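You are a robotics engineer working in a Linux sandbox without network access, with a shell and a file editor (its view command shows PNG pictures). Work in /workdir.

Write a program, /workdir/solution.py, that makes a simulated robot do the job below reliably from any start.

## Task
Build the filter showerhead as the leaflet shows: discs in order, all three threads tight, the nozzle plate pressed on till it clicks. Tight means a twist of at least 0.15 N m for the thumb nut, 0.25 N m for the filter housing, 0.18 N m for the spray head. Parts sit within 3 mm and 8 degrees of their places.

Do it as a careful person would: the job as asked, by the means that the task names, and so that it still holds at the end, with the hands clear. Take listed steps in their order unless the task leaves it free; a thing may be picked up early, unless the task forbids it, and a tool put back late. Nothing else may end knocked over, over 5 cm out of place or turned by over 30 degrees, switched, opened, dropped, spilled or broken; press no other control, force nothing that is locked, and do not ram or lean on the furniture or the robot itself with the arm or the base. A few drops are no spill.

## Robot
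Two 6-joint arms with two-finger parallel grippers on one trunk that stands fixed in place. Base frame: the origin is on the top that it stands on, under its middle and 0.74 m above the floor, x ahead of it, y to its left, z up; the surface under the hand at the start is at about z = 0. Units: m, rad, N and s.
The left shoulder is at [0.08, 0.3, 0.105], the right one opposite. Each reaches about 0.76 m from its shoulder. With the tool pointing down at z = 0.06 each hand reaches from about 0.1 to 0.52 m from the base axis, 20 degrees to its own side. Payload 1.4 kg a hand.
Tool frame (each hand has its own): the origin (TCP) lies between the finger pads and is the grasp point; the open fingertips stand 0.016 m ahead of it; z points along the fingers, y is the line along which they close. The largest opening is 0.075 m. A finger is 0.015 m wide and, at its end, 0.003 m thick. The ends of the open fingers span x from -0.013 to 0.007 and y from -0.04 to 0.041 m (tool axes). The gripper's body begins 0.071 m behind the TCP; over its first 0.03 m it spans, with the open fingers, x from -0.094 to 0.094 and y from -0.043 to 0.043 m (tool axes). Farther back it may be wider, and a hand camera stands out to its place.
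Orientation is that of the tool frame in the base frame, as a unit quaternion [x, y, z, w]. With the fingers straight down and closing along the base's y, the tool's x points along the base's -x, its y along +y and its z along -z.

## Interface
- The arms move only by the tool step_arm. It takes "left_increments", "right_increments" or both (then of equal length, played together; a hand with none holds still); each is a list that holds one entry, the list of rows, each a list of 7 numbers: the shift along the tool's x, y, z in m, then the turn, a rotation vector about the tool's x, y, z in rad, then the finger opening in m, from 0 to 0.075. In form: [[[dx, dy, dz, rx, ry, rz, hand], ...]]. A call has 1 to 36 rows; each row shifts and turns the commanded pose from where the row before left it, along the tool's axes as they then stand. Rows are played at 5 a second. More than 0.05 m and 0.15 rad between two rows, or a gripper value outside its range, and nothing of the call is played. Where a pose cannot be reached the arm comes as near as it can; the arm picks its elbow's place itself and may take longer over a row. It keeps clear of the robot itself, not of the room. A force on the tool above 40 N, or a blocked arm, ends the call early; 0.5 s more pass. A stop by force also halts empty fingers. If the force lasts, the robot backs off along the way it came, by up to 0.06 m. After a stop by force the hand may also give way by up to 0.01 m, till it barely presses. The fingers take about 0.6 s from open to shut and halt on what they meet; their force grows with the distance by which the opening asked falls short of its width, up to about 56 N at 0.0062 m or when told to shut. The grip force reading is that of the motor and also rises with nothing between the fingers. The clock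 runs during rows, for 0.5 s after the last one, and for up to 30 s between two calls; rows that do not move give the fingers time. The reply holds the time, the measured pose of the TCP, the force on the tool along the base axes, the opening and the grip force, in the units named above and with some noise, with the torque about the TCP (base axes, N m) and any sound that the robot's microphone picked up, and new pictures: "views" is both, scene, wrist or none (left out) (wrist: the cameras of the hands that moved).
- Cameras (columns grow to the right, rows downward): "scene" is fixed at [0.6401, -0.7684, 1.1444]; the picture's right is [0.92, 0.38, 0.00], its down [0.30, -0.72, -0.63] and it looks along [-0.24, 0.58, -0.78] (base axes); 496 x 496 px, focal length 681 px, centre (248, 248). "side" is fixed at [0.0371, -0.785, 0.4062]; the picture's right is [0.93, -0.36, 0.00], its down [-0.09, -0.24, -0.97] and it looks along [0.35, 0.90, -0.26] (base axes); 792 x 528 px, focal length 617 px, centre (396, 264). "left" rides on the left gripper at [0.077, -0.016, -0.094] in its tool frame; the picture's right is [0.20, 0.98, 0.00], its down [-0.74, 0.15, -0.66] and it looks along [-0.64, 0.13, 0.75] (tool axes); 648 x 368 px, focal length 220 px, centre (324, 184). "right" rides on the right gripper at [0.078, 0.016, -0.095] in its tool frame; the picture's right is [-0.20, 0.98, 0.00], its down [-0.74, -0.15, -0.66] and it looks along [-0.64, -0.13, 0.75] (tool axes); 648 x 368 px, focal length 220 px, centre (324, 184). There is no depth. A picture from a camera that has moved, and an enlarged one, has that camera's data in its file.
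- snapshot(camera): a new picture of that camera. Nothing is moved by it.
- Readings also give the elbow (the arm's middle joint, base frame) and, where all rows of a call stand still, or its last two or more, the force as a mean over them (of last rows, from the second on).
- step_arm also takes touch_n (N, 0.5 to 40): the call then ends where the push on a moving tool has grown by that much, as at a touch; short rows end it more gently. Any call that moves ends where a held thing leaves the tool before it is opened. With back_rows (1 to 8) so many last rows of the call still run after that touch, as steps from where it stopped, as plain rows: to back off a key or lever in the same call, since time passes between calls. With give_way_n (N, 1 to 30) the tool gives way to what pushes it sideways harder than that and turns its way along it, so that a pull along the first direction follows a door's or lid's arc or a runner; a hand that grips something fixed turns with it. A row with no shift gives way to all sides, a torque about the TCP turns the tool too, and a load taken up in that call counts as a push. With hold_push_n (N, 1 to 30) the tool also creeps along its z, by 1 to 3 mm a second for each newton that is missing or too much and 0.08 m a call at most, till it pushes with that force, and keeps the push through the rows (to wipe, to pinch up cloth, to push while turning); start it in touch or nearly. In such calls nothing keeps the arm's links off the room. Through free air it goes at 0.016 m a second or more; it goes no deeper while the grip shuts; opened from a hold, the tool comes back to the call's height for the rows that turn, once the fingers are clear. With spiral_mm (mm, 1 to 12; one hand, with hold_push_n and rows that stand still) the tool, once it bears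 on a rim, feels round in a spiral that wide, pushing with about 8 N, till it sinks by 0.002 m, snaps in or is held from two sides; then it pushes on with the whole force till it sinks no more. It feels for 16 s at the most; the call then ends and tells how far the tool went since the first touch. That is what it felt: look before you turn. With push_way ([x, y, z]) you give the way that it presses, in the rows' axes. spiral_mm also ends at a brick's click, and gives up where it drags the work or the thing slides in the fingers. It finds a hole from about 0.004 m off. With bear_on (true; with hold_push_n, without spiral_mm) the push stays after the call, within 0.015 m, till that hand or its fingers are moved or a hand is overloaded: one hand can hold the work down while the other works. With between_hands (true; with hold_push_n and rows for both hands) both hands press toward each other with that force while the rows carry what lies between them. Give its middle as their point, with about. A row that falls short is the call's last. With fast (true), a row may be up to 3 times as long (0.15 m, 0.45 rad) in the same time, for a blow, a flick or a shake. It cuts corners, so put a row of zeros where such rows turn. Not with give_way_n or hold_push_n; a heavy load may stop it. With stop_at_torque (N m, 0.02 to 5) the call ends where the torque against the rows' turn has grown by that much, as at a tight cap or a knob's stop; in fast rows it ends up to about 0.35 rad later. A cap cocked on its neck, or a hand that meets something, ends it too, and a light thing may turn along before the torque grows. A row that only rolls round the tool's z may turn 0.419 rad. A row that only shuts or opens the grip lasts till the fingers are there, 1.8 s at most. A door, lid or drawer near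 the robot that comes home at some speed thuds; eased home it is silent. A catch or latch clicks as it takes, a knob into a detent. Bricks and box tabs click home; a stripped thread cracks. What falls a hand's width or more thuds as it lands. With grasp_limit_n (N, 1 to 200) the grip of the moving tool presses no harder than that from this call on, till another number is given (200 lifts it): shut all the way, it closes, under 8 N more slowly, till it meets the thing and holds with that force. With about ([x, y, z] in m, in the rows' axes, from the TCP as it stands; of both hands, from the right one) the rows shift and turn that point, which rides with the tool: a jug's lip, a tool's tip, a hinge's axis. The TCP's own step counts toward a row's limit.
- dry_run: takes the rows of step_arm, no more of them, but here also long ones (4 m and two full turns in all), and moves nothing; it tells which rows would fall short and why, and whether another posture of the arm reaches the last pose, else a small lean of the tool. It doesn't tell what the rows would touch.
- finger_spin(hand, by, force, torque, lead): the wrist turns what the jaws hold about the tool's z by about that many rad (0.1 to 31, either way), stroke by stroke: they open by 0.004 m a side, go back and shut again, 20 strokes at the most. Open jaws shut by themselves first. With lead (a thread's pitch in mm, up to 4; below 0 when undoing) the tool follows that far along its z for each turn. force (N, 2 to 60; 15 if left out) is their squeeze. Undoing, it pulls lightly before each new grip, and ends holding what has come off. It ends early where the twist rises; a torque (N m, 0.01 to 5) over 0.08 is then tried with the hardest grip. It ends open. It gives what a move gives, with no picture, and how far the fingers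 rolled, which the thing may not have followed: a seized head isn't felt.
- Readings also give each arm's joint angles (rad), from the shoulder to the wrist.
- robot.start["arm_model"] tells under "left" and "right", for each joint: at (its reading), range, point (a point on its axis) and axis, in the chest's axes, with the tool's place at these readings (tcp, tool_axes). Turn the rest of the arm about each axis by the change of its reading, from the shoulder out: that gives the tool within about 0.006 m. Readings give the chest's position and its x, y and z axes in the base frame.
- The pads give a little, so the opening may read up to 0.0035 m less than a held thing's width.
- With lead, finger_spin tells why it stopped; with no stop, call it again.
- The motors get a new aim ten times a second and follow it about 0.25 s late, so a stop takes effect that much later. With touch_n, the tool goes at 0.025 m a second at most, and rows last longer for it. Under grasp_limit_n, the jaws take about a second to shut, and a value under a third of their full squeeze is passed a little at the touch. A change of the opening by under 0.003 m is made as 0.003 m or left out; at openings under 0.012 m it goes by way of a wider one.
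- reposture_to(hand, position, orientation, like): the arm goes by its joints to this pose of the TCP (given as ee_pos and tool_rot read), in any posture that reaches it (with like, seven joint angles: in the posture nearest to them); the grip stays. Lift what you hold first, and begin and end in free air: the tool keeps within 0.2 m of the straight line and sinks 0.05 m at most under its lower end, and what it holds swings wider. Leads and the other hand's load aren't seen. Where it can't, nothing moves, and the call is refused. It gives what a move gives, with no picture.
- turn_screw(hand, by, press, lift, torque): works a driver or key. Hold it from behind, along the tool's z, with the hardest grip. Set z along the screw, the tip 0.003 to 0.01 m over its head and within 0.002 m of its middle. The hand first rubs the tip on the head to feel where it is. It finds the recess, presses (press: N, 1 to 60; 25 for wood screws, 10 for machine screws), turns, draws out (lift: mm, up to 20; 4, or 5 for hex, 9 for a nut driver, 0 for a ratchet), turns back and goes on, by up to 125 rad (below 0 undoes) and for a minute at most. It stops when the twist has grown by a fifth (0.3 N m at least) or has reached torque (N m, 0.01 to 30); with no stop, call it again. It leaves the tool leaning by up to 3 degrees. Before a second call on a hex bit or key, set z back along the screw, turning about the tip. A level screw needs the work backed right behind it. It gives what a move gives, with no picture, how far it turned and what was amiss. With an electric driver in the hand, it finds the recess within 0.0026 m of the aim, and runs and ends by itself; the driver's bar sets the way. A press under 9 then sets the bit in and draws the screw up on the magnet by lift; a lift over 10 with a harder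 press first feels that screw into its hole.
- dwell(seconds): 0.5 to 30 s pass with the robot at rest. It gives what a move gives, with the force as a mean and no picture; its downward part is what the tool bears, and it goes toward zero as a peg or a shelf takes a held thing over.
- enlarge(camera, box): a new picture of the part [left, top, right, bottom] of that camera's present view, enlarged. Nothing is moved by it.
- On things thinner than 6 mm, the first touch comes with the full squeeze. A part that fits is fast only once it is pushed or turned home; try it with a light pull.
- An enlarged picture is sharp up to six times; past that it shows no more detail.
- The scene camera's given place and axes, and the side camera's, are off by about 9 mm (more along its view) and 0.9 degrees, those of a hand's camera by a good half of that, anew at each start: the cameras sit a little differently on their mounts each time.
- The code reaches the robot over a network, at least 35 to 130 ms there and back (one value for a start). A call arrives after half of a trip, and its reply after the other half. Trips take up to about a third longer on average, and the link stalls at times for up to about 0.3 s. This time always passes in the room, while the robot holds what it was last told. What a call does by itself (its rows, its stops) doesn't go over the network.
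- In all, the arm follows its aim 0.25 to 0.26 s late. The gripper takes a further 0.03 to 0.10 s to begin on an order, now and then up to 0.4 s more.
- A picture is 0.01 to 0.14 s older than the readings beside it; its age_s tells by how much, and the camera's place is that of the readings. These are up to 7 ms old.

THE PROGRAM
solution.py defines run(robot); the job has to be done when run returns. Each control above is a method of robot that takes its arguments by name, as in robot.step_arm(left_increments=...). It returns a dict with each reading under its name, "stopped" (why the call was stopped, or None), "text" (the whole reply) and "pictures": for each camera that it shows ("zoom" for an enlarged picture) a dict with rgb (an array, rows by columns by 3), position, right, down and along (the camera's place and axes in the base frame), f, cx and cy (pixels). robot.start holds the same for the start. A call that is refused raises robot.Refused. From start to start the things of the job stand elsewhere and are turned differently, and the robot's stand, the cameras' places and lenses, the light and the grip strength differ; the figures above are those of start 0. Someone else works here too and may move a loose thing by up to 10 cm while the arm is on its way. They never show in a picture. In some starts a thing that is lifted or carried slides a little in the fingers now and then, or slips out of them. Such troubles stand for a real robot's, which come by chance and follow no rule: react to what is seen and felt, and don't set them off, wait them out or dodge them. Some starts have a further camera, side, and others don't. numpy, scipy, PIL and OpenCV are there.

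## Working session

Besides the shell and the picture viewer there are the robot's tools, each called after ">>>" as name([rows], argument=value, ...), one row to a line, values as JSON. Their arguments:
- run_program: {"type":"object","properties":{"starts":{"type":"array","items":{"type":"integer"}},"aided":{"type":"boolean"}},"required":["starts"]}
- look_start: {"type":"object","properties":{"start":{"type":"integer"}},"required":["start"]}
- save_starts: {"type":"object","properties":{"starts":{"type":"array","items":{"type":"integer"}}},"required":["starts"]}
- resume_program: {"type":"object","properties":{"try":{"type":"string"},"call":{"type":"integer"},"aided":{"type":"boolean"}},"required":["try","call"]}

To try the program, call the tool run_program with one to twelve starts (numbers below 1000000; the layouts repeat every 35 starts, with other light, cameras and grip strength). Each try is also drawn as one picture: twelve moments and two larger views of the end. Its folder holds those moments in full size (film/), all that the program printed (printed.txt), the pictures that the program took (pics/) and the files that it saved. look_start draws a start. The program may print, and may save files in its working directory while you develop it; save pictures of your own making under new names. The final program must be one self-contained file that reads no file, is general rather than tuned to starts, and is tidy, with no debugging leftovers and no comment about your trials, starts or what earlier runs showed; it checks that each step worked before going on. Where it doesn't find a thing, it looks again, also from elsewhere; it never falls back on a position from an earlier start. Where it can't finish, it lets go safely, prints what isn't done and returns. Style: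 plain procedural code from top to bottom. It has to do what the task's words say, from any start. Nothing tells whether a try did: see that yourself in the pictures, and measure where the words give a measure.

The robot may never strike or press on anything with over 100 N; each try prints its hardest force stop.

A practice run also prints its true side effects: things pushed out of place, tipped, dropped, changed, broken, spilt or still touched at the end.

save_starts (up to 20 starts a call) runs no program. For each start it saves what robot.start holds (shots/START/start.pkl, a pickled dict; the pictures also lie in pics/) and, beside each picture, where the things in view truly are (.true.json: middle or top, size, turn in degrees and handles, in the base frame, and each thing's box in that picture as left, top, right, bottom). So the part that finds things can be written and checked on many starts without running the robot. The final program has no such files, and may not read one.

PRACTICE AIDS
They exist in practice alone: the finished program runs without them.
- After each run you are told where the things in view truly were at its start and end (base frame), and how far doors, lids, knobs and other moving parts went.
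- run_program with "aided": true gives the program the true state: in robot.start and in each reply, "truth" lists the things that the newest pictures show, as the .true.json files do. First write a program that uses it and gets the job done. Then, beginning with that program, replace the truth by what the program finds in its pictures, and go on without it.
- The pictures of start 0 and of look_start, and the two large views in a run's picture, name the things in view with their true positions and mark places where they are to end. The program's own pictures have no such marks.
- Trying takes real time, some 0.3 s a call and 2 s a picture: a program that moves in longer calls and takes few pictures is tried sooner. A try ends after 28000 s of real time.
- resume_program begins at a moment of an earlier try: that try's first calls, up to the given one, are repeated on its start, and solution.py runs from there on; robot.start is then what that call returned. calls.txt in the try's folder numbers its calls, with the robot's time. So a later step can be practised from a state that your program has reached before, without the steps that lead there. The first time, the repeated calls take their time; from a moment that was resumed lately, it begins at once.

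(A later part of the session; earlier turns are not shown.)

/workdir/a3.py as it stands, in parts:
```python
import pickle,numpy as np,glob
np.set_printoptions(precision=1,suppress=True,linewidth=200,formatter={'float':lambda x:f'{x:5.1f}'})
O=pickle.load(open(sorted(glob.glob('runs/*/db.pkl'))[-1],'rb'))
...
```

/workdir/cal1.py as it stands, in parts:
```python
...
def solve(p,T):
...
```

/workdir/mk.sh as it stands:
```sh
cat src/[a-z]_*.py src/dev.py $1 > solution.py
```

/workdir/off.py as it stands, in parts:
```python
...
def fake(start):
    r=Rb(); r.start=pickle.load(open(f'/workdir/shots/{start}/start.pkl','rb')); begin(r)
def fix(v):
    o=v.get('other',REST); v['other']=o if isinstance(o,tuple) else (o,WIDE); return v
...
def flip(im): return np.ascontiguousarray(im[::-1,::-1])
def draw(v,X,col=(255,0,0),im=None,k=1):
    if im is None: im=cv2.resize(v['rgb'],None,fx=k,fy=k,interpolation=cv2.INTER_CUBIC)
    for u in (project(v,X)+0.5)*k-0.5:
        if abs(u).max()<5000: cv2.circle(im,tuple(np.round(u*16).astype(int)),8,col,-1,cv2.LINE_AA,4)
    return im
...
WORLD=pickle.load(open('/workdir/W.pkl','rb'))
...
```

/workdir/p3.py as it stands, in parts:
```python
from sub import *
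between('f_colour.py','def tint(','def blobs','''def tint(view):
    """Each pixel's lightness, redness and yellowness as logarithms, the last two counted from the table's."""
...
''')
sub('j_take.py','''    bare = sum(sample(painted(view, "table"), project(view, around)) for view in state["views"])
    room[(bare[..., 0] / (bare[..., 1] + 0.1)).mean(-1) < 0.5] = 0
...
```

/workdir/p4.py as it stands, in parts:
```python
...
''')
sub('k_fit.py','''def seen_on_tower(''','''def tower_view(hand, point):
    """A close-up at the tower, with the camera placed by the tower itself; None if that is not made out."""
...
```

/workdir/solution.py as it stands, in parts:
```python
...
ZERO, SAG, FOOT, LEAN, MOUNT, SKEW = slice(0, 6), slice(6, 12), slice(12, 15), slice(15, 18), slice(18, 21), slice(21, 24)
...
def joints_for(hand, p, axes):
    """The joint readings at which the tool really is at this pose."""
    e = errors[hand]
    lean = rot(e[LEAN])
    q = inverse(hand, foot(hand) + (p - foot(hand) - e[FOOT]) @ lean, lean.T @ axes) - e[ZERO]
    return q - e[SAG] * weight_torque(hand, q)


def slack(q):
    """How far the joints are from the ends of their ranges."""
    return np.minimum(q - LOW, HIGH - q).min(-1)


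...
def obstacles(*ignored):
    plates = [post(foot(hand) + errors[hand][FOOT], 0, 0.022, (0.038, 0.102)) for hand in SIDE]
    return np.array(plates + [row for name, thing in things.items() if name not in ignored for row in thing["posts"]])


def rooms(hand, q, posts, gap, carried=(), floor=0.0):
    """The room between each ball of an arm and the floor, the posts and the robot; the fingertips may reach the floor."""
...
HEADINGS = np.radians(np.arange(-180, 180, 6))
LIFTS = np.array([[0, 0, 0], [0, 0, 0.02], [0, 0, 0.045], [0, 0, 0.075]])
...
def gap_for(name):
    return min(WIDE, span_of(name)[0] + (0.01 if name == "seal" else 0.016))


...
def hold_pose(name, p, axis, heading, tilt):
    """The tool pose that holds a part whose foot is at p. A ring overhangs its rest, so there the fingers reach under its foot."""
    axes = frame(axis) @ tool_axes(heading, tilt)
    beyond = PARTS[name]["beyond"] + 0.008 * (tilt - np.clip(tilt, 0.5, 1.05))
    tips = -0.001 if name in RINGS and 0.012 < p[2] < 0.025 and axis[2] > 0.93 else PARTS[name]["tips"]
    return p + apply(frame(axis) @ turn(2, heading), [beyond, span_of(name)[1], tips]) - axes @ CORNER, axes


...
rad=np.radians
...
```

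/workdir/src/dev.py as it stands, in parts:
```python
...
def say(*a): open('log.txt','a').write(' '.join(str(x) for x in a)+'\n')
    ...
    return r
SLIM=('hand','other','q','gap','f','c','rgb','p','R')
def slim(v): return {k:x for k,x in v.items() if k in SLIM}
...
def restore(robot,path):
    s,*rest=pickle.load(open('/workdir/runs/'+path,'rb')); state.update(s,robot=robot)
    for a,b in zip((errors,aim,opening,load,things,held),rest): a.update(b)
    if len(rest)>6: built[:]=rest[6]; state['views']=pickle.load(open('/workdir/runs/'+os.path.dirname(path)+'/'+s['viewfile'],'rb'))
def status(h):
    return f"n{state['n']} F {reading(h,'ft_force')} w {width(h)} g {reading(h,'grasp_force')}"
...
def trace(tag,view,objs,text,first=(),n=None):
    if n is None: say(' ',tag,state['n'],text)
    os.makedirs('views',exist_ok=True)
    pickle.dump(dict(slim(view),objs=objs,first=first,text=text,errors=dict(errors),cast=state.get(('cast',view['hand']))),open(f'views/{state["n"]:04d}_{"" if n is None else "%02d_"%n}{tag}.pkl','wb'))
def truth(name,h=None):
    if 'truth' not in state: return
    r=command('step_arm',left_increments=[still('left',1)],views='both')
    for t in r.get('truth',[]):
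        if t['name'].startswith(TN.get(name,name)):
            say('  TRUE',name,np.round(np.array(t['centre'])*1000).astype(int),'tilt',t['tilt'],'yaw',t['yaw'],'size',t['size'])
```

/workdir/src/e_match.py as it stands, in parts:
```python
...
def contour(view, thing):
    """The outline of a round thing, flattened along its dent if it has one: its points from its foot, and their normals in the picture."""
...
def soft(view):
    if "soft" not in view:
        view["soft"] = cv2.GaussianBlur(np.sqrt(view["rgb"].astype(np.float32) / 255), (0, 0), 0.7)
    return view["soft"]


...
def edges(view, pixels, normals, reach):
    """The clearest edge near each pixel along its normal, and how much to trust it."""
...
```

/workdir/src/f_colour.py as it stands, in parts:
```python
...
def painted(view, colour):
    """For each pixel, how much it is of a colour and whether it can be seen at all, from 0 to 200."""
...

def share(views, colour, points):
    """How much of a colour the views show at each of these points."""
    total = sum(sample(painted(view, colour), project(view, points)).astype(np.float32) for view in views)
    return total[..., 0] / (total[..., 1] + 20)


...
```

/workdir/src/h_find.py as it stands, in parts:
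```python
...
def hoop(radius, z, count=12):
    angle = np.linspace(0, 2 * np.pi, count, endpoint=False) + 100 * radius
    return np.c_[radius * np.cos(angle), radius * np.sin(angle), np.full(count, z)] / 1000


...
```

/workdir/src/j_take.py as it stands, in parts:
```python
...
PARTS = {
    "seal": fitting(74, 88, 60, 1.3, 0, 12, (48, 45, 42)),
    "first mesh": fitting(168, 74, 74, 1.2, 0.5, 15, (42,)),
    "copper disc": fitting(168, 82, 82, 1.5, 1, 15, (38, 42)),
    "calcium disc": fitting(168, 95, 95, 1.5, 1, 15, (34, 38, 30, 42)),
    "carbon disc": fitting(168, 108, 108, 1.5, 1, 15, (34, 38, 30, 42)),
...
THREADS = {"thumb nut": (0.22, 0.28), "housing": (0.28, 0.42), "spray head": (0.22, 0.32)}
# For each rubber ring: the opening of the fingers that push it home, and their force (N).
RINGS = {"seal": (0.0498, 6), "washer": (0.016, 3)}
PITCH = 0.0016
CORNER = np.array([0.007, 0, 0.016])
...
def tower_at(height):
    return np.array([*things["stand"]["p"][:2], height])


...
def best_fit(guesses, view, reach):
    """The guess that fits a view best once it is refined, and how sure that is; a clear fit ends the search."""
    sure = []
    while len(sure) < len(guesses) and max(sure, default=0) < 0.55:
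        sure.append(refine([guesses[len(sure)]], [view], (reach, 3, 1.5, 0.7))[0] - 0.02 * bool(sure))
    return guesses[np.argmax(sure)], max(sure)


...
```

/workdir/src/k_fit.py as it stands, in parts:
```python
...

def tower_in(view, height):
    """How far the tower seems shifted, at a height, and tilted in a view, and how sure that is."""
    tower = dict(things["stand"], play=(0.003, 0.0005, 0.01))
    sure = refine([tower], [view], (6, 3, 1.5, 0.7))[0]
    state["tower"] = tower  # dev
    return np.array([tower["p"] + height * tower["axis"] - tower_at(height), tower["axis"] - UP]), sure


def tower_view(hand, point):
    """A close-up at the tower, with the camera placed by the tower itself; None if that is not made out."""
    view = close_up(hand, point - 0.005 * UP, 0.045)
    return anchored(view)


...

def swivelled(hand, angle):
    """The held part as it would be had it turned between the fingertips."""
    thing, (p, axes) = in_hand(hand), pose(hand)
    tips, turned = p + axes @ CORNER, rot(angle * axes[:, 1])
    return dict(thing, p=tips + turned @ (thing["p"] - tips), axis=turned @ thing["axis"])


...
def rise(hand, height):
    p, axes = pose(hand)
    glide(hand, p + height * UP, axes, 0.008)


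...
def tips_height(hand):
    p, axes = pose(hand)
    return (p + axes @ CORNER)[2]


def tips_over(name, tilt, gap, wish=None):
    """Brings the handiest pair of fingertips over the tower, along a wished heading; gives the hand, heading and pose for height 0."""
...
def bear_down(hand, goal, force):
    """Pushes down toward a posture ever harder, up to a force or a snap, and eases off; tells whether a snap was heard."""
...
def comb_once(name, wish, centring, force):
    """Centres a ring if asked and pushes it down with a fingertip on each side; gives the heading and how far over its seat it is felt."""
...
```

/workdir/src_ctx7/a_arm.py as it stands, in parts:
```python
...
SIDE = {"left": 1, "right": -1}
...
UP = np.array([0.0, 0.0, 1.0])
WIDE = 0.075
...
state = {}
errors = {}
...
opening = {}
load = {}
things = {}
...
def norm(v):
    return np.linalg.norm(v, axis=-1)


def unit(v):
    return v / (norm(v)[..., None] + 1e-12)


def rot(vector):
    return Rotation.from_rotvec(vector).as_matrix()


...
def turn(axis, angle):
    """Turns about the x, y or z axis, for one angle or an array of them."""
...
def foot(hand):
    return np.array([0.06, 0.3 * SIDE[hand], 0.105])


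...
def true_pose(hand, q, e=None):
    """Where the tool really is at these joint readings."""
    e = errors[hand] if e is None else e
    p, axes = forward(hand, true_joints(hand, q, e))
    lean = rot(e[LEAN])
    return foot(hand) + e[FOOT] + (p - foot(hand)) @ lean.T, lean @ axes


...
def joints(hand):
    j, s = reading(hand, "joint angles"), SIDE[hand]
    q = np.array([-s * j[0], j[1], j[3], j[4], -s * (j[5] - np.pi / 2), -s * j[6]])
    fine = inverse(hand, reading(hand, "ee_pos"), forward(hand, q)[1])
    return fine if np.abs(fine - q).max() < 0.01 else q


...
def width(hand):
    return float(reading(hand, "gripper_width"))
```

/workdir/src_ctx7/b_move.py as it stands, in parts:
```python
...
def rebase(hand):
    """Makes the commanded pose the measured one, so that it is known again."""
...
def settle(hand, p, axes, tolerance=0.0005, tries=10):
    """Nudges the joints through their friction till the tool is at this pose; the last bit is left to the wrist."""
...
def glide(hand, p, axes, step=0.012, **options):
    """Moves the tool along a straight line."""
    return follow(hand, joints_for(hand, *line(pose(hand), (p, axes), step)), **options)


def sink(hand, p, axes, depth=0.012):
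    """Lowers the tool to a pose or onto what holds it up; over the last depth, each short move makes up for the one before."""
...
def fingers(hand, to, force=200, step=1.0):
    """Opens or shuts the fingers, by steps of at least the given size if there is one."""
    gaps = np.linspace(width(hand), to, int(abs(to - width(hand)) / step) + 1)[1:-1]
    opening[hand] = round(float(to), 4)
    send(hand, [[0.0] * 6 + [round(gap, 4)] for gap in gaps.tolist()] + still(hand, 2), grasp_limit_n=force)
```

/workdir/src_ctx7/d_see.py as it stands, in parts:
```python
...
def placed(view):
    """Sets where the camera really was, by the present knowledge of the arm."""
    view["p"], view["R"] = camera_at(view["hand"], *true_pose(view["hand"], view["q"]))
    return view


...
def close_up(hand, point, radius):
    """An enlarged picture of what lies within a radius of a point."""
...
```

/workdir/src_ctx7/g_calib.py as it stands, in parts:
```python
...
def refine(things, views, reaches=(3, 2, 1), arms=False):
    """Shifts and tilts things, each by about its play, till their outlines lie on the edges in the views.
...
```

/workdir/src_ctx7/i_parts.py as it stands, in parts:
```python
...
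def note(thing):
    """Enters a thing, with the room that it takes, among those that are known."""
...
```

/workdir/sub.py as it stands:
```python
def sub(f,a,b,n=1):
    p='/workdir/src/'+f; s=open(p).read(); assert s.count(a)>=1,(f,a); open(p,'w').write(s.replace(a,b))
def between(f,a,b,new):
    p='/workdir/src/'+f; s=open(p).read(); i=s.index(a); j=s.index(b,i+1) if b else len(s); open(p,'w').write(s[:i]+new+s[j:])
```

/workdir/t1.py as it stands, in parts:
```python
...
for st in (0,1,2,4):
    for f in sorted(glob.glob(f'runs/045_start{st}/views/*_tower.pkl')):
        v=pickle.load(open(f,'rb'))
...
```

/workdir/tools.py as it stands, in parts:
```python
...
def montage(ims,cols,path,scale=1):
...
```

View /workdir/m.png

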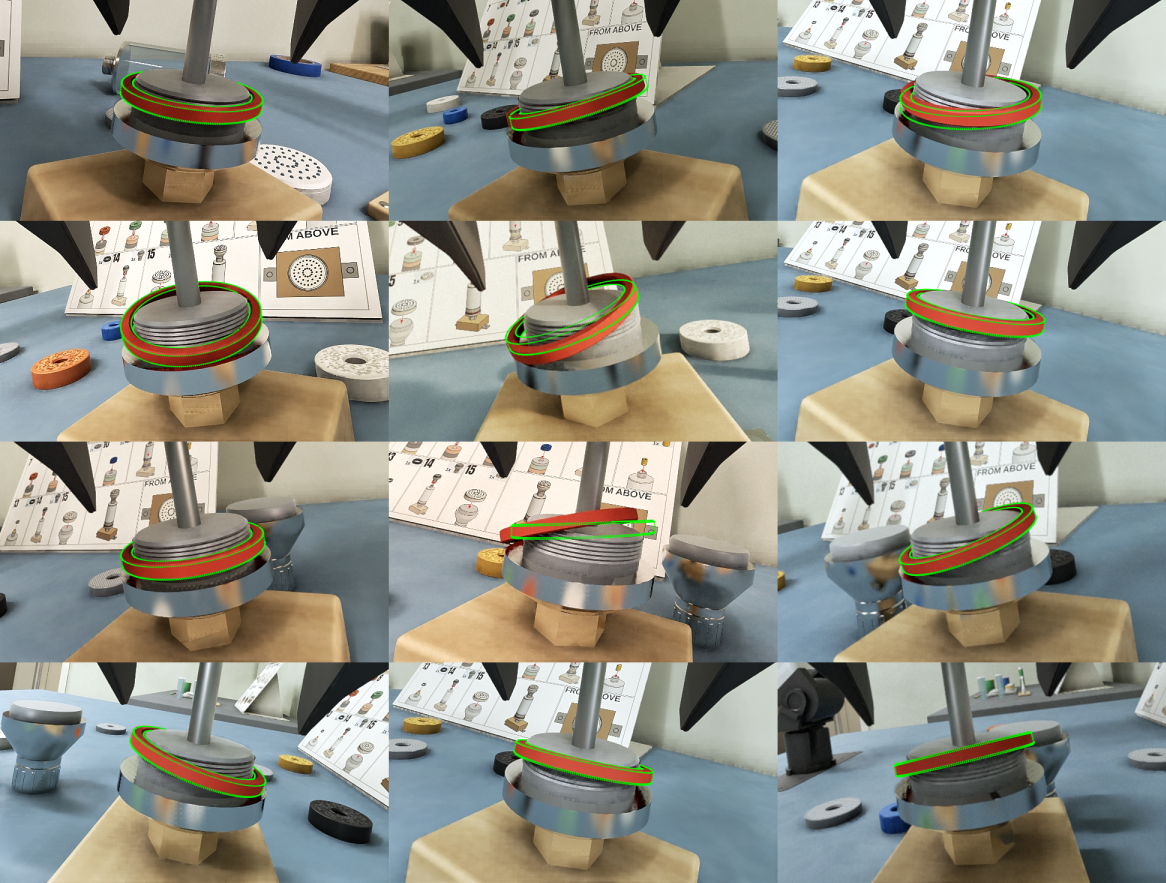

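```bash
cd /workdir; cat >> src/dev.py <<'EOF'
def resume(robot,table):
    t=robot.start['t']; path=min(table,key=lambda k:abs(table[k]-t))
    restore(robot,path); state['reply']=robot.start
    for h in SIDE: opening[h]=round(width(h),4) if width(h)<0.07 else WIDE; load[h]=(); rebase(h)
    say('resumed',path); return path
def show(*heads):
    print(''.join(l[:150] for l in open('log.txt') if l.strip().startswith(heads)))
EOF
cat > e51.py <<'EOF'
def ring_pose(hand,name):
    v=tower_view(hand,tower_at(PARTS[name]['entry']-0.005))
    v.pop('grain',0); red=painted(v,'red')[...,:1].astype(np.float32)/200
    v['soft']=soft(v)*red+0.7*(1-red)
    L=[(z,np.zeros(3)) for z in (60.5,64,67,70,73)]+[(z,a) for z in (63.5,67,70) for a in hoop(120,0,8)]+[(66.5,a) for a in hoop(220,0)]+[(70,a) for a in hoop(360,0)]
    G=[dict(things[name],p=tower_at(z/1000)+a*0.03*norm(a),axis=unit(UP+a),play=(0.0015,0.003,0.1)) for z,a in L]
    g,s=best_fit(G,v,4)
    trace('ring',v,[g],f"{s:.2f} {np.round((g['p']-tower_at(0))*1000,1)} tilt {np.degrees(np.arccos(g['axis'][2])):.0f} low {np.degrees(np.arctan2(g['axis'][1],g['axis'][0])):.0f}")
    return g
def hover(name,gap,wish):
    hand,heading,p,axes=tips_over(name,np.radians(50),gap,wish)
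    glide(hand,p+(PARTS[name]['entry']+0.017)*UP,axes,0.008)
    settle(hand,p+(PARTS[name]['entry']+0.015)*UP,axes,0.001,3)
    return hand,p,axes
def run(robot):
    path=resume(robot,{'054_start7/ck_survey.pkl':194.9,'054_start3/ck_survey.pkl':191.1})
    name='seal'; note(dict(things[name],p=tower_at(0.07),axis=UP)); truth(name)
    hand,p,axes=hover(name,0.05,None); g=ring_pose(hand,name); rise(hand,0.1)
    low=np.arctan2(g['axis'][1],g['axis'][0])
    hand,p,axes=hover(name,0.0498,low+np.pi/2)
    high=g['p']+0.005*g['axis']+0.0272*unit(UP-g['axis']*g['axis'][2])
    side=np.sign((high-tower_at(0))@axes[:,1])*axes[:,1]
    askew,sure=tower_in(close_up(hand,tower_at(0.062),0.045),0.074)
    fingers(hand,0.07)
    off=(high-tower_at(0)+askew[0]-side*(0.035+0.0015))*[1,1,0]; say('  off',off*1000,side)
    glide(hand,p+off+0.09*UP,axes,0.004); settle(hand,p+off+0.089*UP,axes,0.0007,4)
    sink(hand,p+off+0.066*UP,axes,0.03); say('  combed',tips_height(hand)*1000,status(hand)); truth(name)
    trace('combed',close_up(hand,tower_at(0.065),0.05),[],'')
    bear_down(hand,joints(hand),9); trace('combed',close_up(hand,tower_at(0.065),0.05),[],''); truth(name)
    rise(hand,0.12)
    for a in (90,0):
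        comb_once(name,low+np.radians(a),False,6); truth(name)
    show('comb ','pushed','TRUE','STOP','ring','combed','off')
EOF
sh mk.sh e51.py
```

```text
(no output)
```

>>> resume_program(try="054_start7", call=83, aided=true)

```text
start 7: the program ran to its end; ended at 315 s after 106 calls; force stops 0; side effects: none; picture: runs/057_start7/film.png
truly, at the start (base frame, m): housing seal middle [0.29, -0.165, 0.02], turned -90.0 degrees; mesh screen middle [0.215, 0.116, 0.004], turned 172.0 degrees; copper filter disc middle [0.394, 0.29, 0.007], turned -133.0 degrees; calcium filter disc middle [0.272, 0.276, 0.007], turned 45.0 degrees; carbon filter disc middle [0.494, 0.024, 0.007], turned 119.0 degrees; clay filter disc middle [0.34, 0.419, 0.007], turned 132.0 degrees; zeolite filter disc middle [0.263, -0.074, 0.007], turned -92.0 degrees; mesh screen middle [0.497, 0.189, 0.004], turned 32.0 degrees; flow limiter middle [0.224, -0.001, 0.01], turned 31.0 degrees; rubber washer middle [0.29, -0.23, 0.02], turned -90.0 degrees; filter housing middle [0.465, -0.185, 0.029], turned 103.0 degrees; spray head middle [0.384, 0.094, 0.031], turned 178.0 degrees; nozzle plate middle [0.502, -0.38, 0.007], turned -119.0 degrees; leaflet middle [0.66, 0.247, 0.133], turned -91.0 degrees; masking tape middle [0.68, -0.56, 0.013], turned -95.0 degrees
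truly, at the end (base frame, m): housing seal middle [0.359, 0.001, 0.063], turned -47.0 degrees; mesh screen middle [0.215, 0.116, 0.004], turned 172.0 degrees; copper filter disc middle [0.394, 0.29, 0.007], turned -133.0 degrees; calcium filter disc middle [0.272, 0.276, 0.007], turned 45.0 degrees; carbon filter disc middle [0.494, 0.024, 0.007], turned 119.0 degrees; clay filter disc middle [0.34, 0.419, 0.007], turned 132.0 degrees; mesh screen middle [0.497, 0.189, 0.004], turned 32.0 degrees; flow limiter middle [0.224, -0.001, 0.01], turned 31.0 degrees; thumb nut middle [0.284, 0.092, 0.007], turned -58.0 degrees; filter housing middle [0.465, -0.185, 0.029], turned 103.0 degrees; spray head middle [0.384, 0.094, 0.031], turned 178.0 degrees; nozzle plate middle [0.502, -0.38, 0.007], turned -119.0 degrees; leaflet middle [0.66, 0.247, 0.133], turned -91.0 degrees
  TRUE seal [360   1  69] tilt 13 yaw -47.0 size [0.059, 0.059, 0.005]
  ring 65 0.55 [-0.1  0.7 66.2] tilt 13 low 123
  off [-9.2363  8.3097  0.    ] [ 0.5878 -0.809  -0.    ]
  combed 78.32921811102604 n88 F [0.6 1.7 3.6] w 0.0698 g 0.0
  TRUE seal [360   1  69] tilt 13 yaw -47.0 size [0.059, 0.059, 0.005]
  combed 90 
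  pushed 9 [77.3, 66.9, 30.6] n93 F [ 0.6 -0.5  0.3] w 0.0698 g 0.0
  combed 95 
  TRUE seal [359   1  66] tilt 5 yaw -47.0 size [0.059, 0.059, 0.005]
  comb 102 right 36 0.61 [-1.1 -0.8  0.3]
  combed 70.1
  pushed 6 [69.7, 65.3] n126 F [-1.   0.3  7.2] w 0.0499 g 0.6
  combed 128 1.9
  TRUE seal [359   1  64] tilt 0 yaw -47.0 size [0.059, 0.059, 0.005]
  comb 135 right 108 0.52 [-0.8  0.4  0.6]
  combed 67.3
  pushed 6 [66.9, 65.6] n159 F [ 0.8 -0.2  7.8] w 0.0499 g 0.0
  combed 161 2.1
  TRUE seal [359   1  63] tilt 0 yaw -47.0 size [0.059, 0.059, 0.005]
```

>>> resume_program(try="054_start3", call=80, aided=true)

```text
start 3: the program ran to its end; ended at 315 s after 94 calls; force stops 0; side effects: none; picture: runs/058_start3/film.png
truly, at the start (base frame, m): housing seal middle [0.265, 0.067, 0.02], turned -135.0 degrees; mesh screen middle [0.555, 0.459, 0.004], turned -16.0 degrees; copper filter disc middle [0.74, 0.249, 0.007], turned -42.0 degrees; calcium filter disc middle [0.394, 0.397, 0.007], turned -140.0 degrees; carbon filter disc middle [0.605, 0.135, 0.007], turned -70.0 degrees; clay filter disc middle [0.524, 0.27, 0.007], turned -133.0 degrees; zeolite filter disc middle [0.3, 0.194, 0.007], turned 58.0 degrees; mesh screen middle [0.641, 0.248, 0.004], turned -117.0 degrees; flow limiter middle [0.267, -0.111, 0.01], turned 127.0 degrees; rubber washer middle [0.217, 0.02, 0.019], turned -132.0 degrees; thumb nut middle [0.652, 0.366, 0.007], turned 66.0 degrees; filter housing middle [0.161, -0.137, 0.029], turned -101.0 degrees; spray head middle [0.409, 0.28, 0.031], turned -140.0 degrees; nozzle plate middle [0.335, -0.009, 0.007], turned 178.0 degrees; masking tape middle [0.262, -0.488, 0.013], turned -140.0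 degrees
truly, at the end (base frame, m): housing seal middle [0.432, 0.133, 0.07], turned -111.0 degrees; mesh screen middle [0.555, 0.459, 0.004], turned -16.0 degrees; copper filter disc middle [0.74, 0.249, 0.007], turned -42.0 degrees; calcium filter disc middle [0.394, 0.397, 0.007], turned -140.0 degrees; carbon filter disc middle [0.605, 0.135, 0.007], turned -70.0 degrees; clay filter disc middle [0.524, 0.27, 0.007], turned -133.0 degrees; zeolite filter disc middle [0.3, 0.194, 0.007], turned 58.0 degrees; mesh screen middle [0.641, 0.248, 0.004], turned -117.0 degrees; flow limiter middle [0.267, -0.111, 0.01], turned 127.0 degrees; rubber washer middle [0.217, 0.02, 0.019], turned -132.0 degrees; thumb nut middle [0.652, 0.366, 0.007], turned 66.0 degrees; filter housing middle [0.161, -0.137, 0.029], turned -101.0 degrees; spray head middle [0.409, 0.28, 0.031], turned -140.0 degrees; nozzle plate middle [0.335, -0.009, 0.007], turned 178.0 degrees; masking tape middle [0.262, -0.488, 0.013], turned -140.0 degrees; leaflet middle [0.819, 0.108, 0.133], turned -132.0 degrees
  TRUE seal [432 133  72] tilt 4 yaw -111.0 size [0.059, 0.059, 0.005]
  ring 65 0.69 [ 0.3 -1.3 69. ] tilt 4 low -28
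  off [  1.3042 -16.2227   0.    ] [-0.6691  0.7431  0.    ]
  combed 76.53189313951259 n89 F [ 2.4 -4.2  4.6] w 0.0697 g 0.1
  TRUE seal [432 133  72] tilt 4 yaw -111.0 size [0.059, 0.059, 0.005]
  combed 91 
  pushed 9 [76.2, 74.6, 72.7] n94 F [ 0.5 -2.  10.2] w 0.0695 g 0.1
  combed 96 
  TRUE seal [432 133  72] tilt 4 yaw -111.0 size [0.059, 0.059, 0.005]
  comb 103 left 42 0.69 [0.8 0.8 0.8]
  combed 75.3
  pushed 6 [74.7, 72.5] n118 F [-1.3 -2.3  9.8] w 0.0497 g 0.0
  combed 120 10.6
  TRUE seal [432 133  72] tilt 4 yaw -111.0 size [0.059, 0.059, 0.005]
  comb 128 left -24 0.64 [-0.6  0.7 -0.7]
  combed 74.3
  pushed 6 [72.6, 69.2] n146 F [ 1.1 -0.4  7.2] w 0.0499 g 0.1
  combed 148 6.5
  TRUE seal [432 133  70] tilt 8 yaw -111.0 size [0.059, 0.059, 0.005]
```

```bash
cd /workdir
cat > p5.py <<'EOF'
from sub import *
between('k_fit.py','def tower_in(','def swivelled','''def tower_view(hand, thing):
    """A close-up of a part at the tower, with the camera placed by the tower itself; None if that is not made out."""
    view, tower = close_up(hand, thing["p"] - 0.005 * UP, 0.045), dict(things["stand"], play=(0.003, 0.0005, 0.01))
    if refine([tower], [view], (6, 3, 1.5, 0.7))[0] < 0.2:
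        return None
    if thing["name"] in RINGS:
        view = filtered(view, RINGS[thing["name"]][0])
    back, height = rot(np.cross(tower["axis"], UP)), thing["p"][2]
    state["askew", hand] = tower["p"] + height * tower["axis"] - tower_at(height)
    return dict(view, p=tower_at(0) + back @ (view["p"] - tower["p"]), R=back @ view["R"], tower=things["stand"])


def seen_on_tower(guesses, hands, reach):
    """A part at the tower as the hands' cameras show it; None if they show it near none of the guesses."""
    weights, places = [], []
    for hand in hands:
        view = tower_view(hand, guesses[0])
        part, sure = best_fit([dict(guess, play=(reach / 2000, reach / 2000, 0.1)) for guess in guesses], view, reach) if view else (None, 0)
        if view: trace("tower", view, [things["stand"], part], f"{hand} {sure:.2f} {np.round((part['p'] - tower_at(0)) * 1000, 1)} {np.round(np.degrees(part['axis'])[:2], 1)} {np.round(state['askew', hand] * 1000, 1)}", [things["stand"], guesses[0]])  # dev
        if sure > 0.25:
            side = unit(np.cross(UP, part["p"] - view["p"]))
            weights.append(sure ** 2 * (np.outer(side, side) + 0.03 * np.eye(3)))
            places.append(weights[-1] @ np.array([part["p"], part["axis"]]).T)
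            guesses, reach = [part] + guesses, min(reach, 5)
    if not weights:
        return None
    p, axis = np.linalg.solve(sum(weights), sum(places)).T
    return dict(guesses[0], p=p, axis=unit(axis))


''')
sub('f_colour.py','''def share(''','''def filtered(view, colour):
    """The view with all but one colour blanked for the search for edges."""
    like = painted(view, colour)[..., :1] / np.float32(200)
    return {**{key: value for key, value in view.items() if key != "grain"}, "soft": like * soft(view) + 0.7 * (1 - like)}


def share(''')
sub('j_take.py','''# For each rubber ring: the opening of the fingers that push it home, and their force (N).
RINGS = {"seal": (0.0498, 6), "washer": (0.016, 3)}''','''# For each rubber ring: its colour, the opening of the fingers that push it home, and their force (N).
RINGS = {"seal": ("red", 0.0498, 6), "washer": ("black", 0.016, 3)}''')
sub('dev.py',"SLIM=('hand','other','q','gap','f','c','rgb','p','R')","SLIM=('hand','other','q','gap','f','c','rgb','p','R','tower')")
EOF
python3 p5.py; cat > t_align.py <<'EOF'
from off import *
import off
fake(0); R={}; ims=[]
def run_pair(VS):
    Q=[placed(slim(v)) for v in VS]; log=[]
    off.close_up=lambda *a: Q.pop(0)
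    off.trace=lambda tag,view,objs,text,first=(): log.append((view,objs[1],float(text.split()[1])))
    v=VS[0]; g=v['first'][1]; things['stand']=v['first'][0]
    p,axes=true_pose(v['hand'],v['q']); tips=p+axes@CORNER
    G=[dict(g,p=tips+rot(a*axes[:,1])@(g['p']-tips),axis=rot(a*axes[:,1])@g['axis']) for a in (0,0.2,-0.2,0.4,-0.4)]
    part=seen_on_tower(G,[x['hand'] for x in VS],10)
    H=turn(2,np.arctan2(axes[1,2],axes[0,2]))
    return g,part,log,H
for d in sorted(glob.glob('runs/05[24]_start*')):
    F=sorted(glob.glob(d+'/views/*_tower.pkl')); N=[int(os.path.basename(f)[:4]) for f in F]
    for f,n in zip(F,N):
        if n+1 in N:
            VS=[fix(pickle.load(open(x,'rb'))) for x in (f,F[N.index(n+1)])]
            name=VS[0]['first'][1]['name']
            if len(sys.argv)>1 and name not in sys.argv[1:]: continue
            errors.update(VS[0]['errors'])
            for v in VS: state['cast',v['hand']]=v['cast']
            g,part,log,H=run_pair(VS)
            s=f"{d[5:8]}:{d[14:]}:{n} {name[:6]:6} "+' | '.join(f"{s:.2f} "+' '.join(f'{x:5.1f}' for x in np.r_[(o['p']-g['p'])@H*1000,np.degrees((o['axis']-g['axis'])@H)[:2]]) for v,o,s in log)
            if len(sys.argv)>1 or len(log)<2 or min(x[2] for x in log)<0.35 or norm(log[0][1]['p']-log[1][1]['p'])>0.004: print(s)
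            if len(log)==2: R.setdefault(name if 'disc' not in name else 'disc',[]).append(np.r_[log[0][2]*10,log[1][2]*10,(part['p']-g['p'])@H*1000,(log[0][1]['p']-part['p'])@H*1000,np.degrees((part['axis']-g['axis'])@H)[:2]])
            ims+=[flip(draw(v,o['p']+contour(v,o)[0],(0,255,0)))[40:240,200:450] for v,o,s in log]
np.set_printoptions(precision=1)
for k,r in R.items(): print(k,len(r),np.mean(r,0),np.std(r,0))
if len(sys.argv)>1: montage(ims,6,'m.png',1)
EOF
python3 t_align.py
```

```text
052:0:1130 washer 0.30   0.5  -1.4  -0.7  -0.3  -1.2 | 0.34   1.3  -1.5  -0.7  -0.6  -1.7
052:0:1133 washer 0.34   2.1   2.6  -1.1   1.4  -0.9 | 0.32   0.5  -0.0  -0.5  -0.2  -0.4
052:5:1249 washer 0.37   1.4  -0.7   1.8  -7.4   0.4 | 0.33   1.3  -0.3   2.5 -12.2  -2.1
052:5:1526 nozzle 0.68   1.2  -1.9  -0.0   0.3  -0.2 | 0.31   0.7  -1.9  -0.4   0.5  -0.1
054:4:1306 washer 0.40   4.3  -0.7  -1.3   0.3   0.8 | 0.34  -0.1  -0.2   0.4  -1.6  -0.6
054:6:972 flow l 0.69   1.9  -0.5  -0.2   3.0  -0.2 | 0.28   1.3  -0.1   0.0   1.5  -1.7
054:6:978 flow l 0.70   0.6  -0.7   0.1   2.4  -0.1 | 0.27  -0.2  -0.3   0.2   0.5  -1.3
054:6:983 flow l 0.66   0.1  -0.2   0.2   2.7  -0.1 | 0.29   0.3  -0.3   0.1   1.2  -1.1
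054:6:1070 washer 0.34   2.9   1.0  -1.2   7.5   4.9 | 0.32   1.5   0.1   0.3   0.6   0.6
054:6:1076 washer 0.32   1.8  -0.9  -0.7  -2.6   2.1 | 0.19   1.6  -0.8  -1.0   0.2   1.8
054:6:1082 washer 0.29   2.8   0.8  -0.7   6.4   4.3 | 0.20   4.6   0.6  -0.6   4.8   3.8
054:6:1088 washer 0.32   1.3  -0.7  -2.9   3.8   4.2 | 0.19   1.9  -0.8  -2.8   4.7   3.7
054:7:1360 flow l 0.58   3.4  -2.2   0.0  -0.5  -1.1 | 0.31   2.0   0.1  -0.1   1.9  -2.6
seal 11 [ 5.6  5.5  1.  -0.5  0.1  0.2 -0.   0.1  0.   0.8] [0.7 0.8 1.2 1.  0.5 0.3 0.1 0.1 0.4 0.6]
first mesh 9 [ 6.4  6.3  0.5 -0.5 -0.1  0.8 -0.   0.  -0.1 -0.1] [0.5 0.5 0.4 0.7 0.6 0.4 0.1 0.2 0.4 0.3]
disc 40 [ 6.7  6.3  0.4 -0.7 -0.2 -0.  -0.   0.1  0.  -0.1] [0.7 0.6 0.5 0.9 0.4 0.8 0.1 0.3 0.2 0.2]
second mesh 8 [ 7.1  6.5 -0.1 -0.9 -0.1  0.2 -0.  -0.  -0.1 -0.2] [0.6 0.4 0.4 0.7 0.9 0.3 0.  0.2 0.2 0.3]
thumb nut 15 [ 5.6  5.6  0.1 -0.6 -0.1 -0.5  0.1  0.1  0.  -0.2] [0.3 0.5 0.5 0.8 0.4 0.6 0.1 0.2 0.3 0.3]
housing 9 [ 5.4  6.1  1.5 -0.2  0.8 -1.2 -0.1 -0.1 -0.3  0.1] [0.6 0.5 1.2 1.1 0.8 0.9 0.1 0.5 0.8 0.2]
flow limiter 11 [ 6.3  3.8  0.7 -0.7  0.1  0.6  0.  -0.1  0.6 -0.2] [0.5 0.8 0.6 1.  0.4 1.  0.1 0.1 1.  0.5]
washer 10 [ 3.5  3.1  1.  -0.2 -0.5  1.  -0.1 -0.3 -0.6  1.4] [0.5 0.8 1.1 1.3 1.1 1.6 0.2 0.3 4.6 2.1]
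spray head 6 [ 5.8  5.8  0.1 -1.  -0.2  1.8 -0.2 -0.7  0.3 -0.4] [0.2 0.3 0.8 0.6 0.3 0.7 0.1 0.2 0.3 0.7]
nozzle plate 5 [ 6.6  5.3  0.8 -0.7 -0.1 -0.3  0.  -0.   0.3 -0. ] [0.1 1.2 0.5 0.7 0.4 0.5 0.1 0.  0.2 0.1]
```

```bash
cd /workdir; python3 t_align.py washer > /dev/null
```

```text
(no output)
```

View /workdir/m.png

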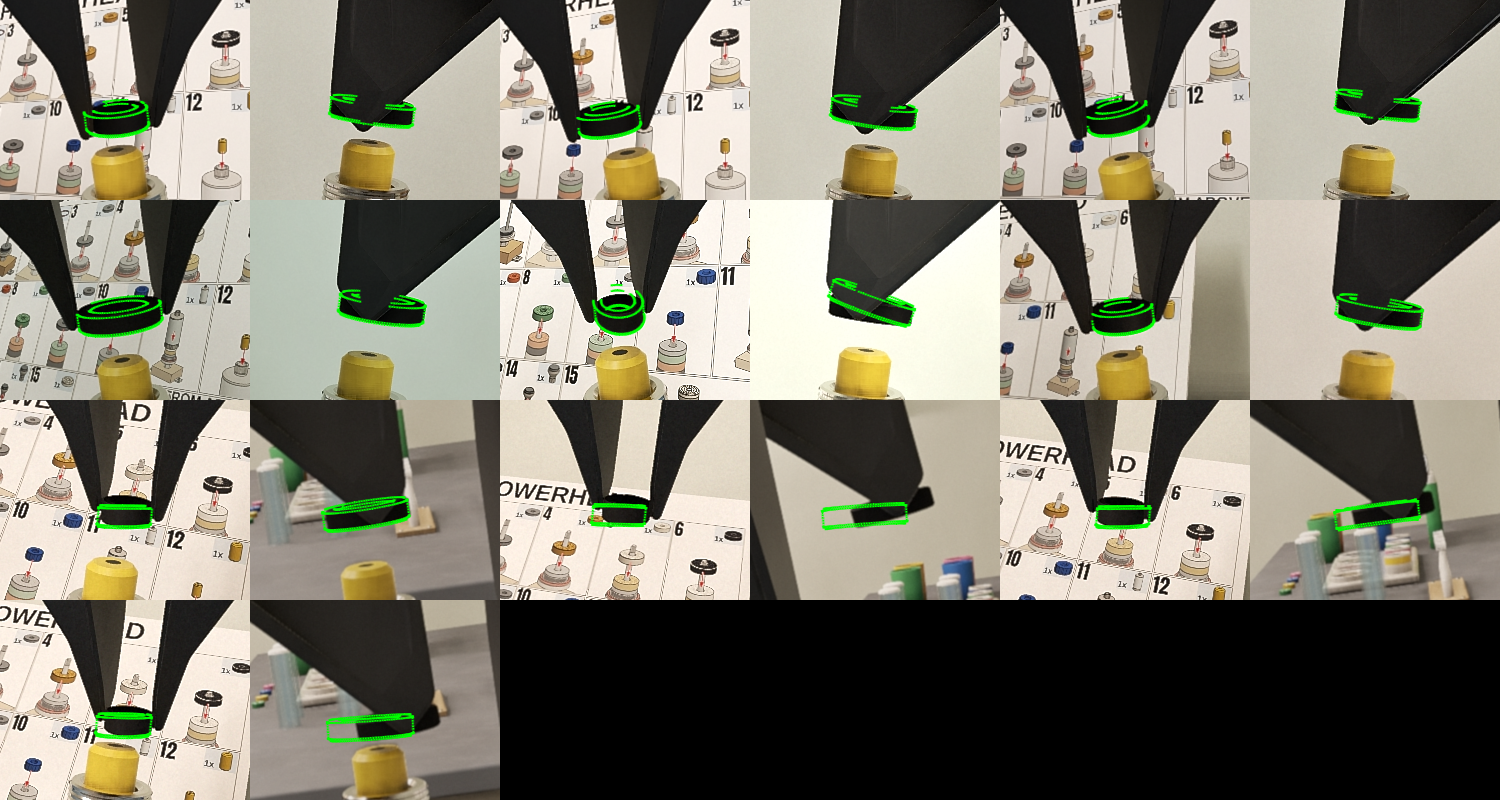

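```bash
cd /workdir; ls runs/054_start7/pics | grep scene.png; ls runs/054_start2/pics | grep scene.png;  python3 - <<'EOF'
import glob,cv2,numpy as np
from tools import montage
ims=[]
for d in ('054_start7','054_start2'):
    for f in sorted(glob.glob(f'/workdir/runs/{d}/pics/*_scene.png'),key=lambda f:int(f.split('/')[-1].split('_')[0]))[1:3]:
        print(glob.glob(f.replace('scene','*')))
        for g in sorted(glob.glob(f.replace('scene','*'))):
            im=cv2.imread(g)[...,::-1]; ims.append(cv2.resize(im,(648,int(648*im.shape[0]/im.shape[1])))[:500])
montage(ims,4,'/workdir/m.png',0.6)
EOF
```

```text
000_scene.png
1466_scene.png
1492_scene.png
1534_scene.png
000_scene.png
1091_scene.png
450_scene.png
['/workdir/runs/054_start7/pics/1466_left.png', '/workdir/runs/054_start7/pics/1466_scene.png']
['/workdir/runs/054_start7/pics/1492_scene.png', '/workdir/runs/054_start7/pics/1492_left.png']
['/workdir/runs/054_start2/pics/450_scene.png', '/workdir/runs/054_start2/pics/450_left.png']
['/workdir/runs/054_start2/pics/1091_left.png', '/workdir/runs/054_start2/pics/1091_scene.png']
```

```bash
cd /workdir; for d in runs/05[5678]_*; do echo $d $(stat -c %y $d/solution.py | cut -c12-19) $(stat -c %y $d/log.txt | cut -c12-19); done; cat > t_reach.py <<'EOF'
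from off import *
fake(3); restore(state['robot'],'054_start3/ck_stopped.pkl')
t=things['copper disc']; print(t['p'],things['leaflet']['p'],np.degrees(things['leaflet']['yaw']), errors['left'][FOOT])
for tilt in (10,20,30,38,42,45,48):
    p,axes=hold_pose('copper disc',t['p'],UP,HEADINGS,rad(tilt)); out=[]
    for k in range(len(HEADINGS)):
        q=joints_for('left',p[k]+LIFTS,np.broadcast_to(axes[k],(4,3,3))); s=slack(q)
        if s[0]>-0.15:
            room,tips=rooms('left',q,obstacles('copper disc'),gap_for('copper disc'))
            out.append(f"{np.degrees(HEADINGS[k]):.0f}:{s[0]:.2f}/{s.min():.2f},{room[:,~tips].min()*1000:.0f}")
    print(tilt,' '.join(out))
print(q, state['robot'].start['arm_model']['left'])
EOF
python3 t_reach.py | cut -c1-1500
```

```text
runs/055_start7 09:24:16 09:27:17
runs/056_start3 09:27:40 09:30:39
runs/057_start7 09:32:15 09:33:43
runs/058_start3 09:34:04 09:35:29
[0.7328 0.2506 0.    ] [0.7976 0.1146 0.    ] 232.90840797591056 [ 0.0112  0.0043 -0.0044]
10 
20 
30 
38 
42 
45 
48 -24:-0.14/-0.46,2 -18:-0.04/-0.46,2 -12:0.01/-0.46,2 -6:0.03/-0.46,2 0:0.02/-0.46,2 6:-0.01/-0.46,2 12:-0.09/-0.46,2
[[-0.0843  1.4357  0.2482  2.2307 -0.0296 -3.1736]
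 [-0.0843  1.4113  0.2482  2.2552 -0.0295 -3.1736]
 [-0.0844  1.381   0.2483  2.2855 -0.0295 -3.1737]
 [-0.0845  1.3452  0.2484  2.3214 -0.0294 -3.1738]] {'at': [0.00942, 0.43232, 0.0, 1.35839, 1.35315, 1.56434, 0.01065], 'range': [[-2.58309, 3.01942], [-1.53589, 2.05949], [0.0, 0.0], [0.03491, 3.05433], [-1.53589, 1.53589], [0.03491, 3.10669], [-2.05949, 2.05949]], 'point': [[0.06, 0.3, -0.0409], [0.08, 0.2998, 0.0], [0.08, 0.2998, 0.0], [0.1906, 0.2988, 0.2397], [0.4428, 0.2964, 0.2449], [0.4821, 0.2961, 0.1708], [0.4425, 0.2962, 0.1356]], 'axis': [[0.0, 0.0, -1.0], [0.0093, 1.0, 0.0], [0.0, 0.0, 0.0], [0.0093, 1.0, 0.0], [0.0093, 1.0, 0.0], [1.0, -0.0093, -0.0023], [0.0024, 0.0064, 1.0]], 'slides': [False, False, False, False, False, False, False], 'tcp': [0.3982, 0.2953, 0.0047], 'tool_axes': [[-1.0, -0.0014, 0.0024], [-0.0014, 1.0, -0.0064], [-0.0024, -0.0064, -1.0]]}
```

```bash
cd /workdir; cat > t_far.py <<'EOF'
from off import *
for s,T in enumerate(WORLD):
    out=[]
    for t in T:
        if t['name'] in('leaflet','masking tape'): continue
        c=np.array(t['centre']); d=min(norm((c-foot(h))[:2]) for h in SIDE)
        if d>0.565 or c[0]<0.1: out.append(f"{t['name'][:6]}:{d*1000:.0f}" + (f"({c[0]:.2f},{c[1]:.2f})" if c[0]<0.1 else ''))
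    if out: print(s,len(T),' '.join(out))
EOF
python3 t_far.py
```

```text
3 15 copper:682 carbon:569 mesh s:583 thumb :596
6 16 mesh s:589 flow l:127(0.01,-0.18)
8 16 mesh s:602 flow l:288(0.08,-0.01)
10 16 mesh s:581 rubber:252(0.08,-0.05)
20 15 nozzle:610
21 16 nozzle:592
24 16 carbon:193(0.01,0.49)
25 16 copper:619
26 16 copper:581
28 16 nozzle:148(0.08,-0.15)
29 16 flow l:176(0.06,0.12) rubber:255(0.08,-0.05) nozzle:187(0.01,-0.12)
30 16 flow l:263(0.07,-0.04)
34 16 mesh s:592
```

```bash
cd /workdir; sed -n '/checkpoint second/,/checkpoint thumb/p' runs/054_start7/log.txt | grep "off\|sunk\|take\|grip\|screw" | cut -c1-120; echo; sed -n '/checkpoint zeol/,/checkpoint thumb/p' runs/054_start4/log.txt | grep "off\|sunk\|take\|grip\|screw" | cut -c1-120; for s in 2 4 6 7; do echo $s; grep "twists\|screw" runs/054_start$s/log.txt | tr -s ' ' | cut -c1-200; done
```

```text
  take [ 40. -54.] [293.  94.   0.] [0. 0. 1.]
  grip n863 F [-0.2  0.6  0.6] w 0.0268 g 26.9
  take [38. 84.] [ 200. -160.    0.] [0. 0. 1.]
  grip n897 F [-0.6  0.5  0.6] w 0.0265 g 27.0
  off [ 1.9 -0.6 -2.7] [0.3 0.3]
  sunk [  0.5  -0.1 166.6] n918 F [-0.9 -2.2  4.4] w 0.0265 g 26.9
  off [-0.6 -0.3 -2. ] [-0.2 -0.2]
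  sunk [ -0.4   0.5 166.4] n938 F [-1.5 -1.1  3.9] w 0.0263 g 26.8
  off [-1.4 -2.3 -1.5] [-0.1 -0.5]
  off [ 0.9 -0.9 -1.4] [-0.4 -0. ]
  sunk [  0.6   0.7 166.8] n959 F [-2.5 -3.   4.5] w 0.0263 g 26.3
  off [ 0.8 -1.  -1.7] [0.4 0.9]
  sunk [ -0.4   1.  167.4] n974 F [ 0.5 -1.9  1.6] w 0.0263 g 26.5
  off [ 0.   0.8 -0.6] [-0.2 -0.3]
  sunk [ -0.4  -0.5 163.9] n997 F [-0.9 -1.3  5.2] w 0.0261 g 31.8
  screw right [ 38.  42. 112. -18.]

  take [ 30. -24.] [518.  85.   0.] [0. 0. 1.]
  grip n533 F [0.1 0.4 0.2] w 0.0432 g 13.5
  take [34. 66.] [200. -20.   0.] [0. 0. 1.]
  grip n563 F [-0.3 -0.1  1. ] w 0.045 g 16.4
  off [ 0.4 -0.5  0.5] [0.2 0.4]
  sunk [  0.1   0.3 165.7] n582 F [0.9 1.2 1.9] w 0.045 g 16.1
  off [ 0.4  1.  -0.9] [-0.4 -0.5]
  sunk [ -0.1  -0.  162.4] n597 F [0.  0.5 1. ] w 0.045 g 15.7
  take [ 20. -24.] [328. 195.   0.] [0. 0. 1.]
  grip n626 F [0.4 0.6 0.5] w 0.0268 g 29.5
  take [38. 60.] [200. -40.   0.] [0. 0. 1.]
  grip n655 F [ 0.7  0.6 -1.4] w 0.0255 g 26.5
  off [ 1.  -1.8 -0.6] [-0.3  0.5]
  off [ 0.4 -1.7 -0.9] [0.6 0.1]
  sunk [  0.   -0.5 163.7] n683 F [-0.6 -2.4  3.7] w 0.0252 g 26.1
  screw right [ 38.  36.  96. -19.]
2
 screw right [ 38. 36. 101. -24.]
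 twists [0.07 0.08]
 twists []
 twists [0.05]
 twists [0.09 0.15 0.17 0.21 0.23 0.28 0.17 0.22 0.28 0.21 0.35 0.25 0.29 0.22 0.25 0.35 0.25 0.33 0.22 0.32 0.36]
 screw left [ 60. -48. -13. -113.]
 twists [0.07 0.29 0.21 0.36 0.37 0.44 0.21 0.36 0.54 0.42 0.73 0.48]
4
 screw right [ 38. 36. 96. -19.]
 twists [ 0.03 0.01 0.02 -0.02 0.13 0.15 0.09 0.15 0.14 0.09 0.15 0.09]
 twists [ 0.1 0.15 0.15 0.06 0.15 0.06 -0.01 0.06 -0.02 0.08 0.05 -0.07]
 twists [ 0.08 0.12 0.05 0.07 -0.04 -0.18 0. -0.05 -0.06 -0.01 0.05 -0.02]
 twists [-0.03 0.01 -0.02 0.2 0.3 0.15 0.18 0.11 0.1 0.16 0.17 0.16]
 twists [0.05 0.16 0.14 0.12 0.03 0.25 0.02 0.27 0.16 0.06 0.16 0.05]
 twists [0.06 0.1 0.12 0.17 0.14 0.22 0.11 0.19 0.09 0.3 0.11 0.19 0.14 0.12 0.21 0.09 0.15 0.14]
 twists [0.11 0.1 0.1 0.44 0.14 0.22 0.2 0.18 0.14 0.15 0.21 0.31 0.12 0.07 0.2 0.19 0.17 0.07 0.24 0.07 0.16 0.06]
 twists [0.13 0.18 0.12 0.25 0.13 0.24 0.23 0.2 0.16 0.26 0.11 0.11 0.12]
 twists [0.12 0.17 0.2 0.2 0.2 0.2 0.18 0.26 0.23 0.26 0.25 0.2 0.22 0.27 0.21 0.12 0.1 0.17]
 twists [0.13 0.17 0.29 0.23 0.22 0.28 0.14 0.29 0.29]
 screw left [ 60. -42. -12. -112.]
 twists [0.25 0.22 0.5 0.26 0.6 0.25 0.45 0.39 0.69 0.44]
 screw right [ 50. 36. 91. -14.]
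 twists [0.1 0.11 0.14 0.13 0.16 0.2 0.25 0.32 0.22 0.27 0.29 0.37 0.26 0.39 0.26 0.41 0.27 0.4 0.34]
6
 screw left [ 38. -36. 9. -111.]
 twists [0.08 0.05 0.07 0.09 0.09 0.08 0.11 0.07 0.15 0.09]
 twists [0.12 0.16 0.13 0.23 0.2 0.22 0.22 0.21 0.27 0.24 0.23 0.5 0.2 0.22 0.29 0.19 0.27 0.31 0.24 0.2 0.29 0.25 0.23 0.26 0.29 0.19 0.33 0.22 0.34 0.23 0.32 0.16 0.29 0.25 0.32 0.2 0.18 0.31]
 twists [0.2 0.2 0.37 0.27 0.31 0.2 0.26 0.39 0.26 0.45 0.3 ]
 screw left [ 60. -36. -16. -111.]
 twists [0.14 0.32 0.57 0.49]
7
 screw right [ 38. 42. 112. -18.]
 twists [0.07 0.12 0.2 0.21 0.17 0.23 0.26 0.26 0.32 0.26 0.29 0.24 0.32 0.23 0.3 0.23 0.36 0.24 0.34 0.2 0.28 0.26 0.43 0.31]
 screw left [ 60. -42. -17. -117.]
 twists [0.05 0.02 0.12 0.13 0.33 0.21 0.27 0.3 0.38 0.31 0.37 0.6 0.39 0.48 0.45]
```

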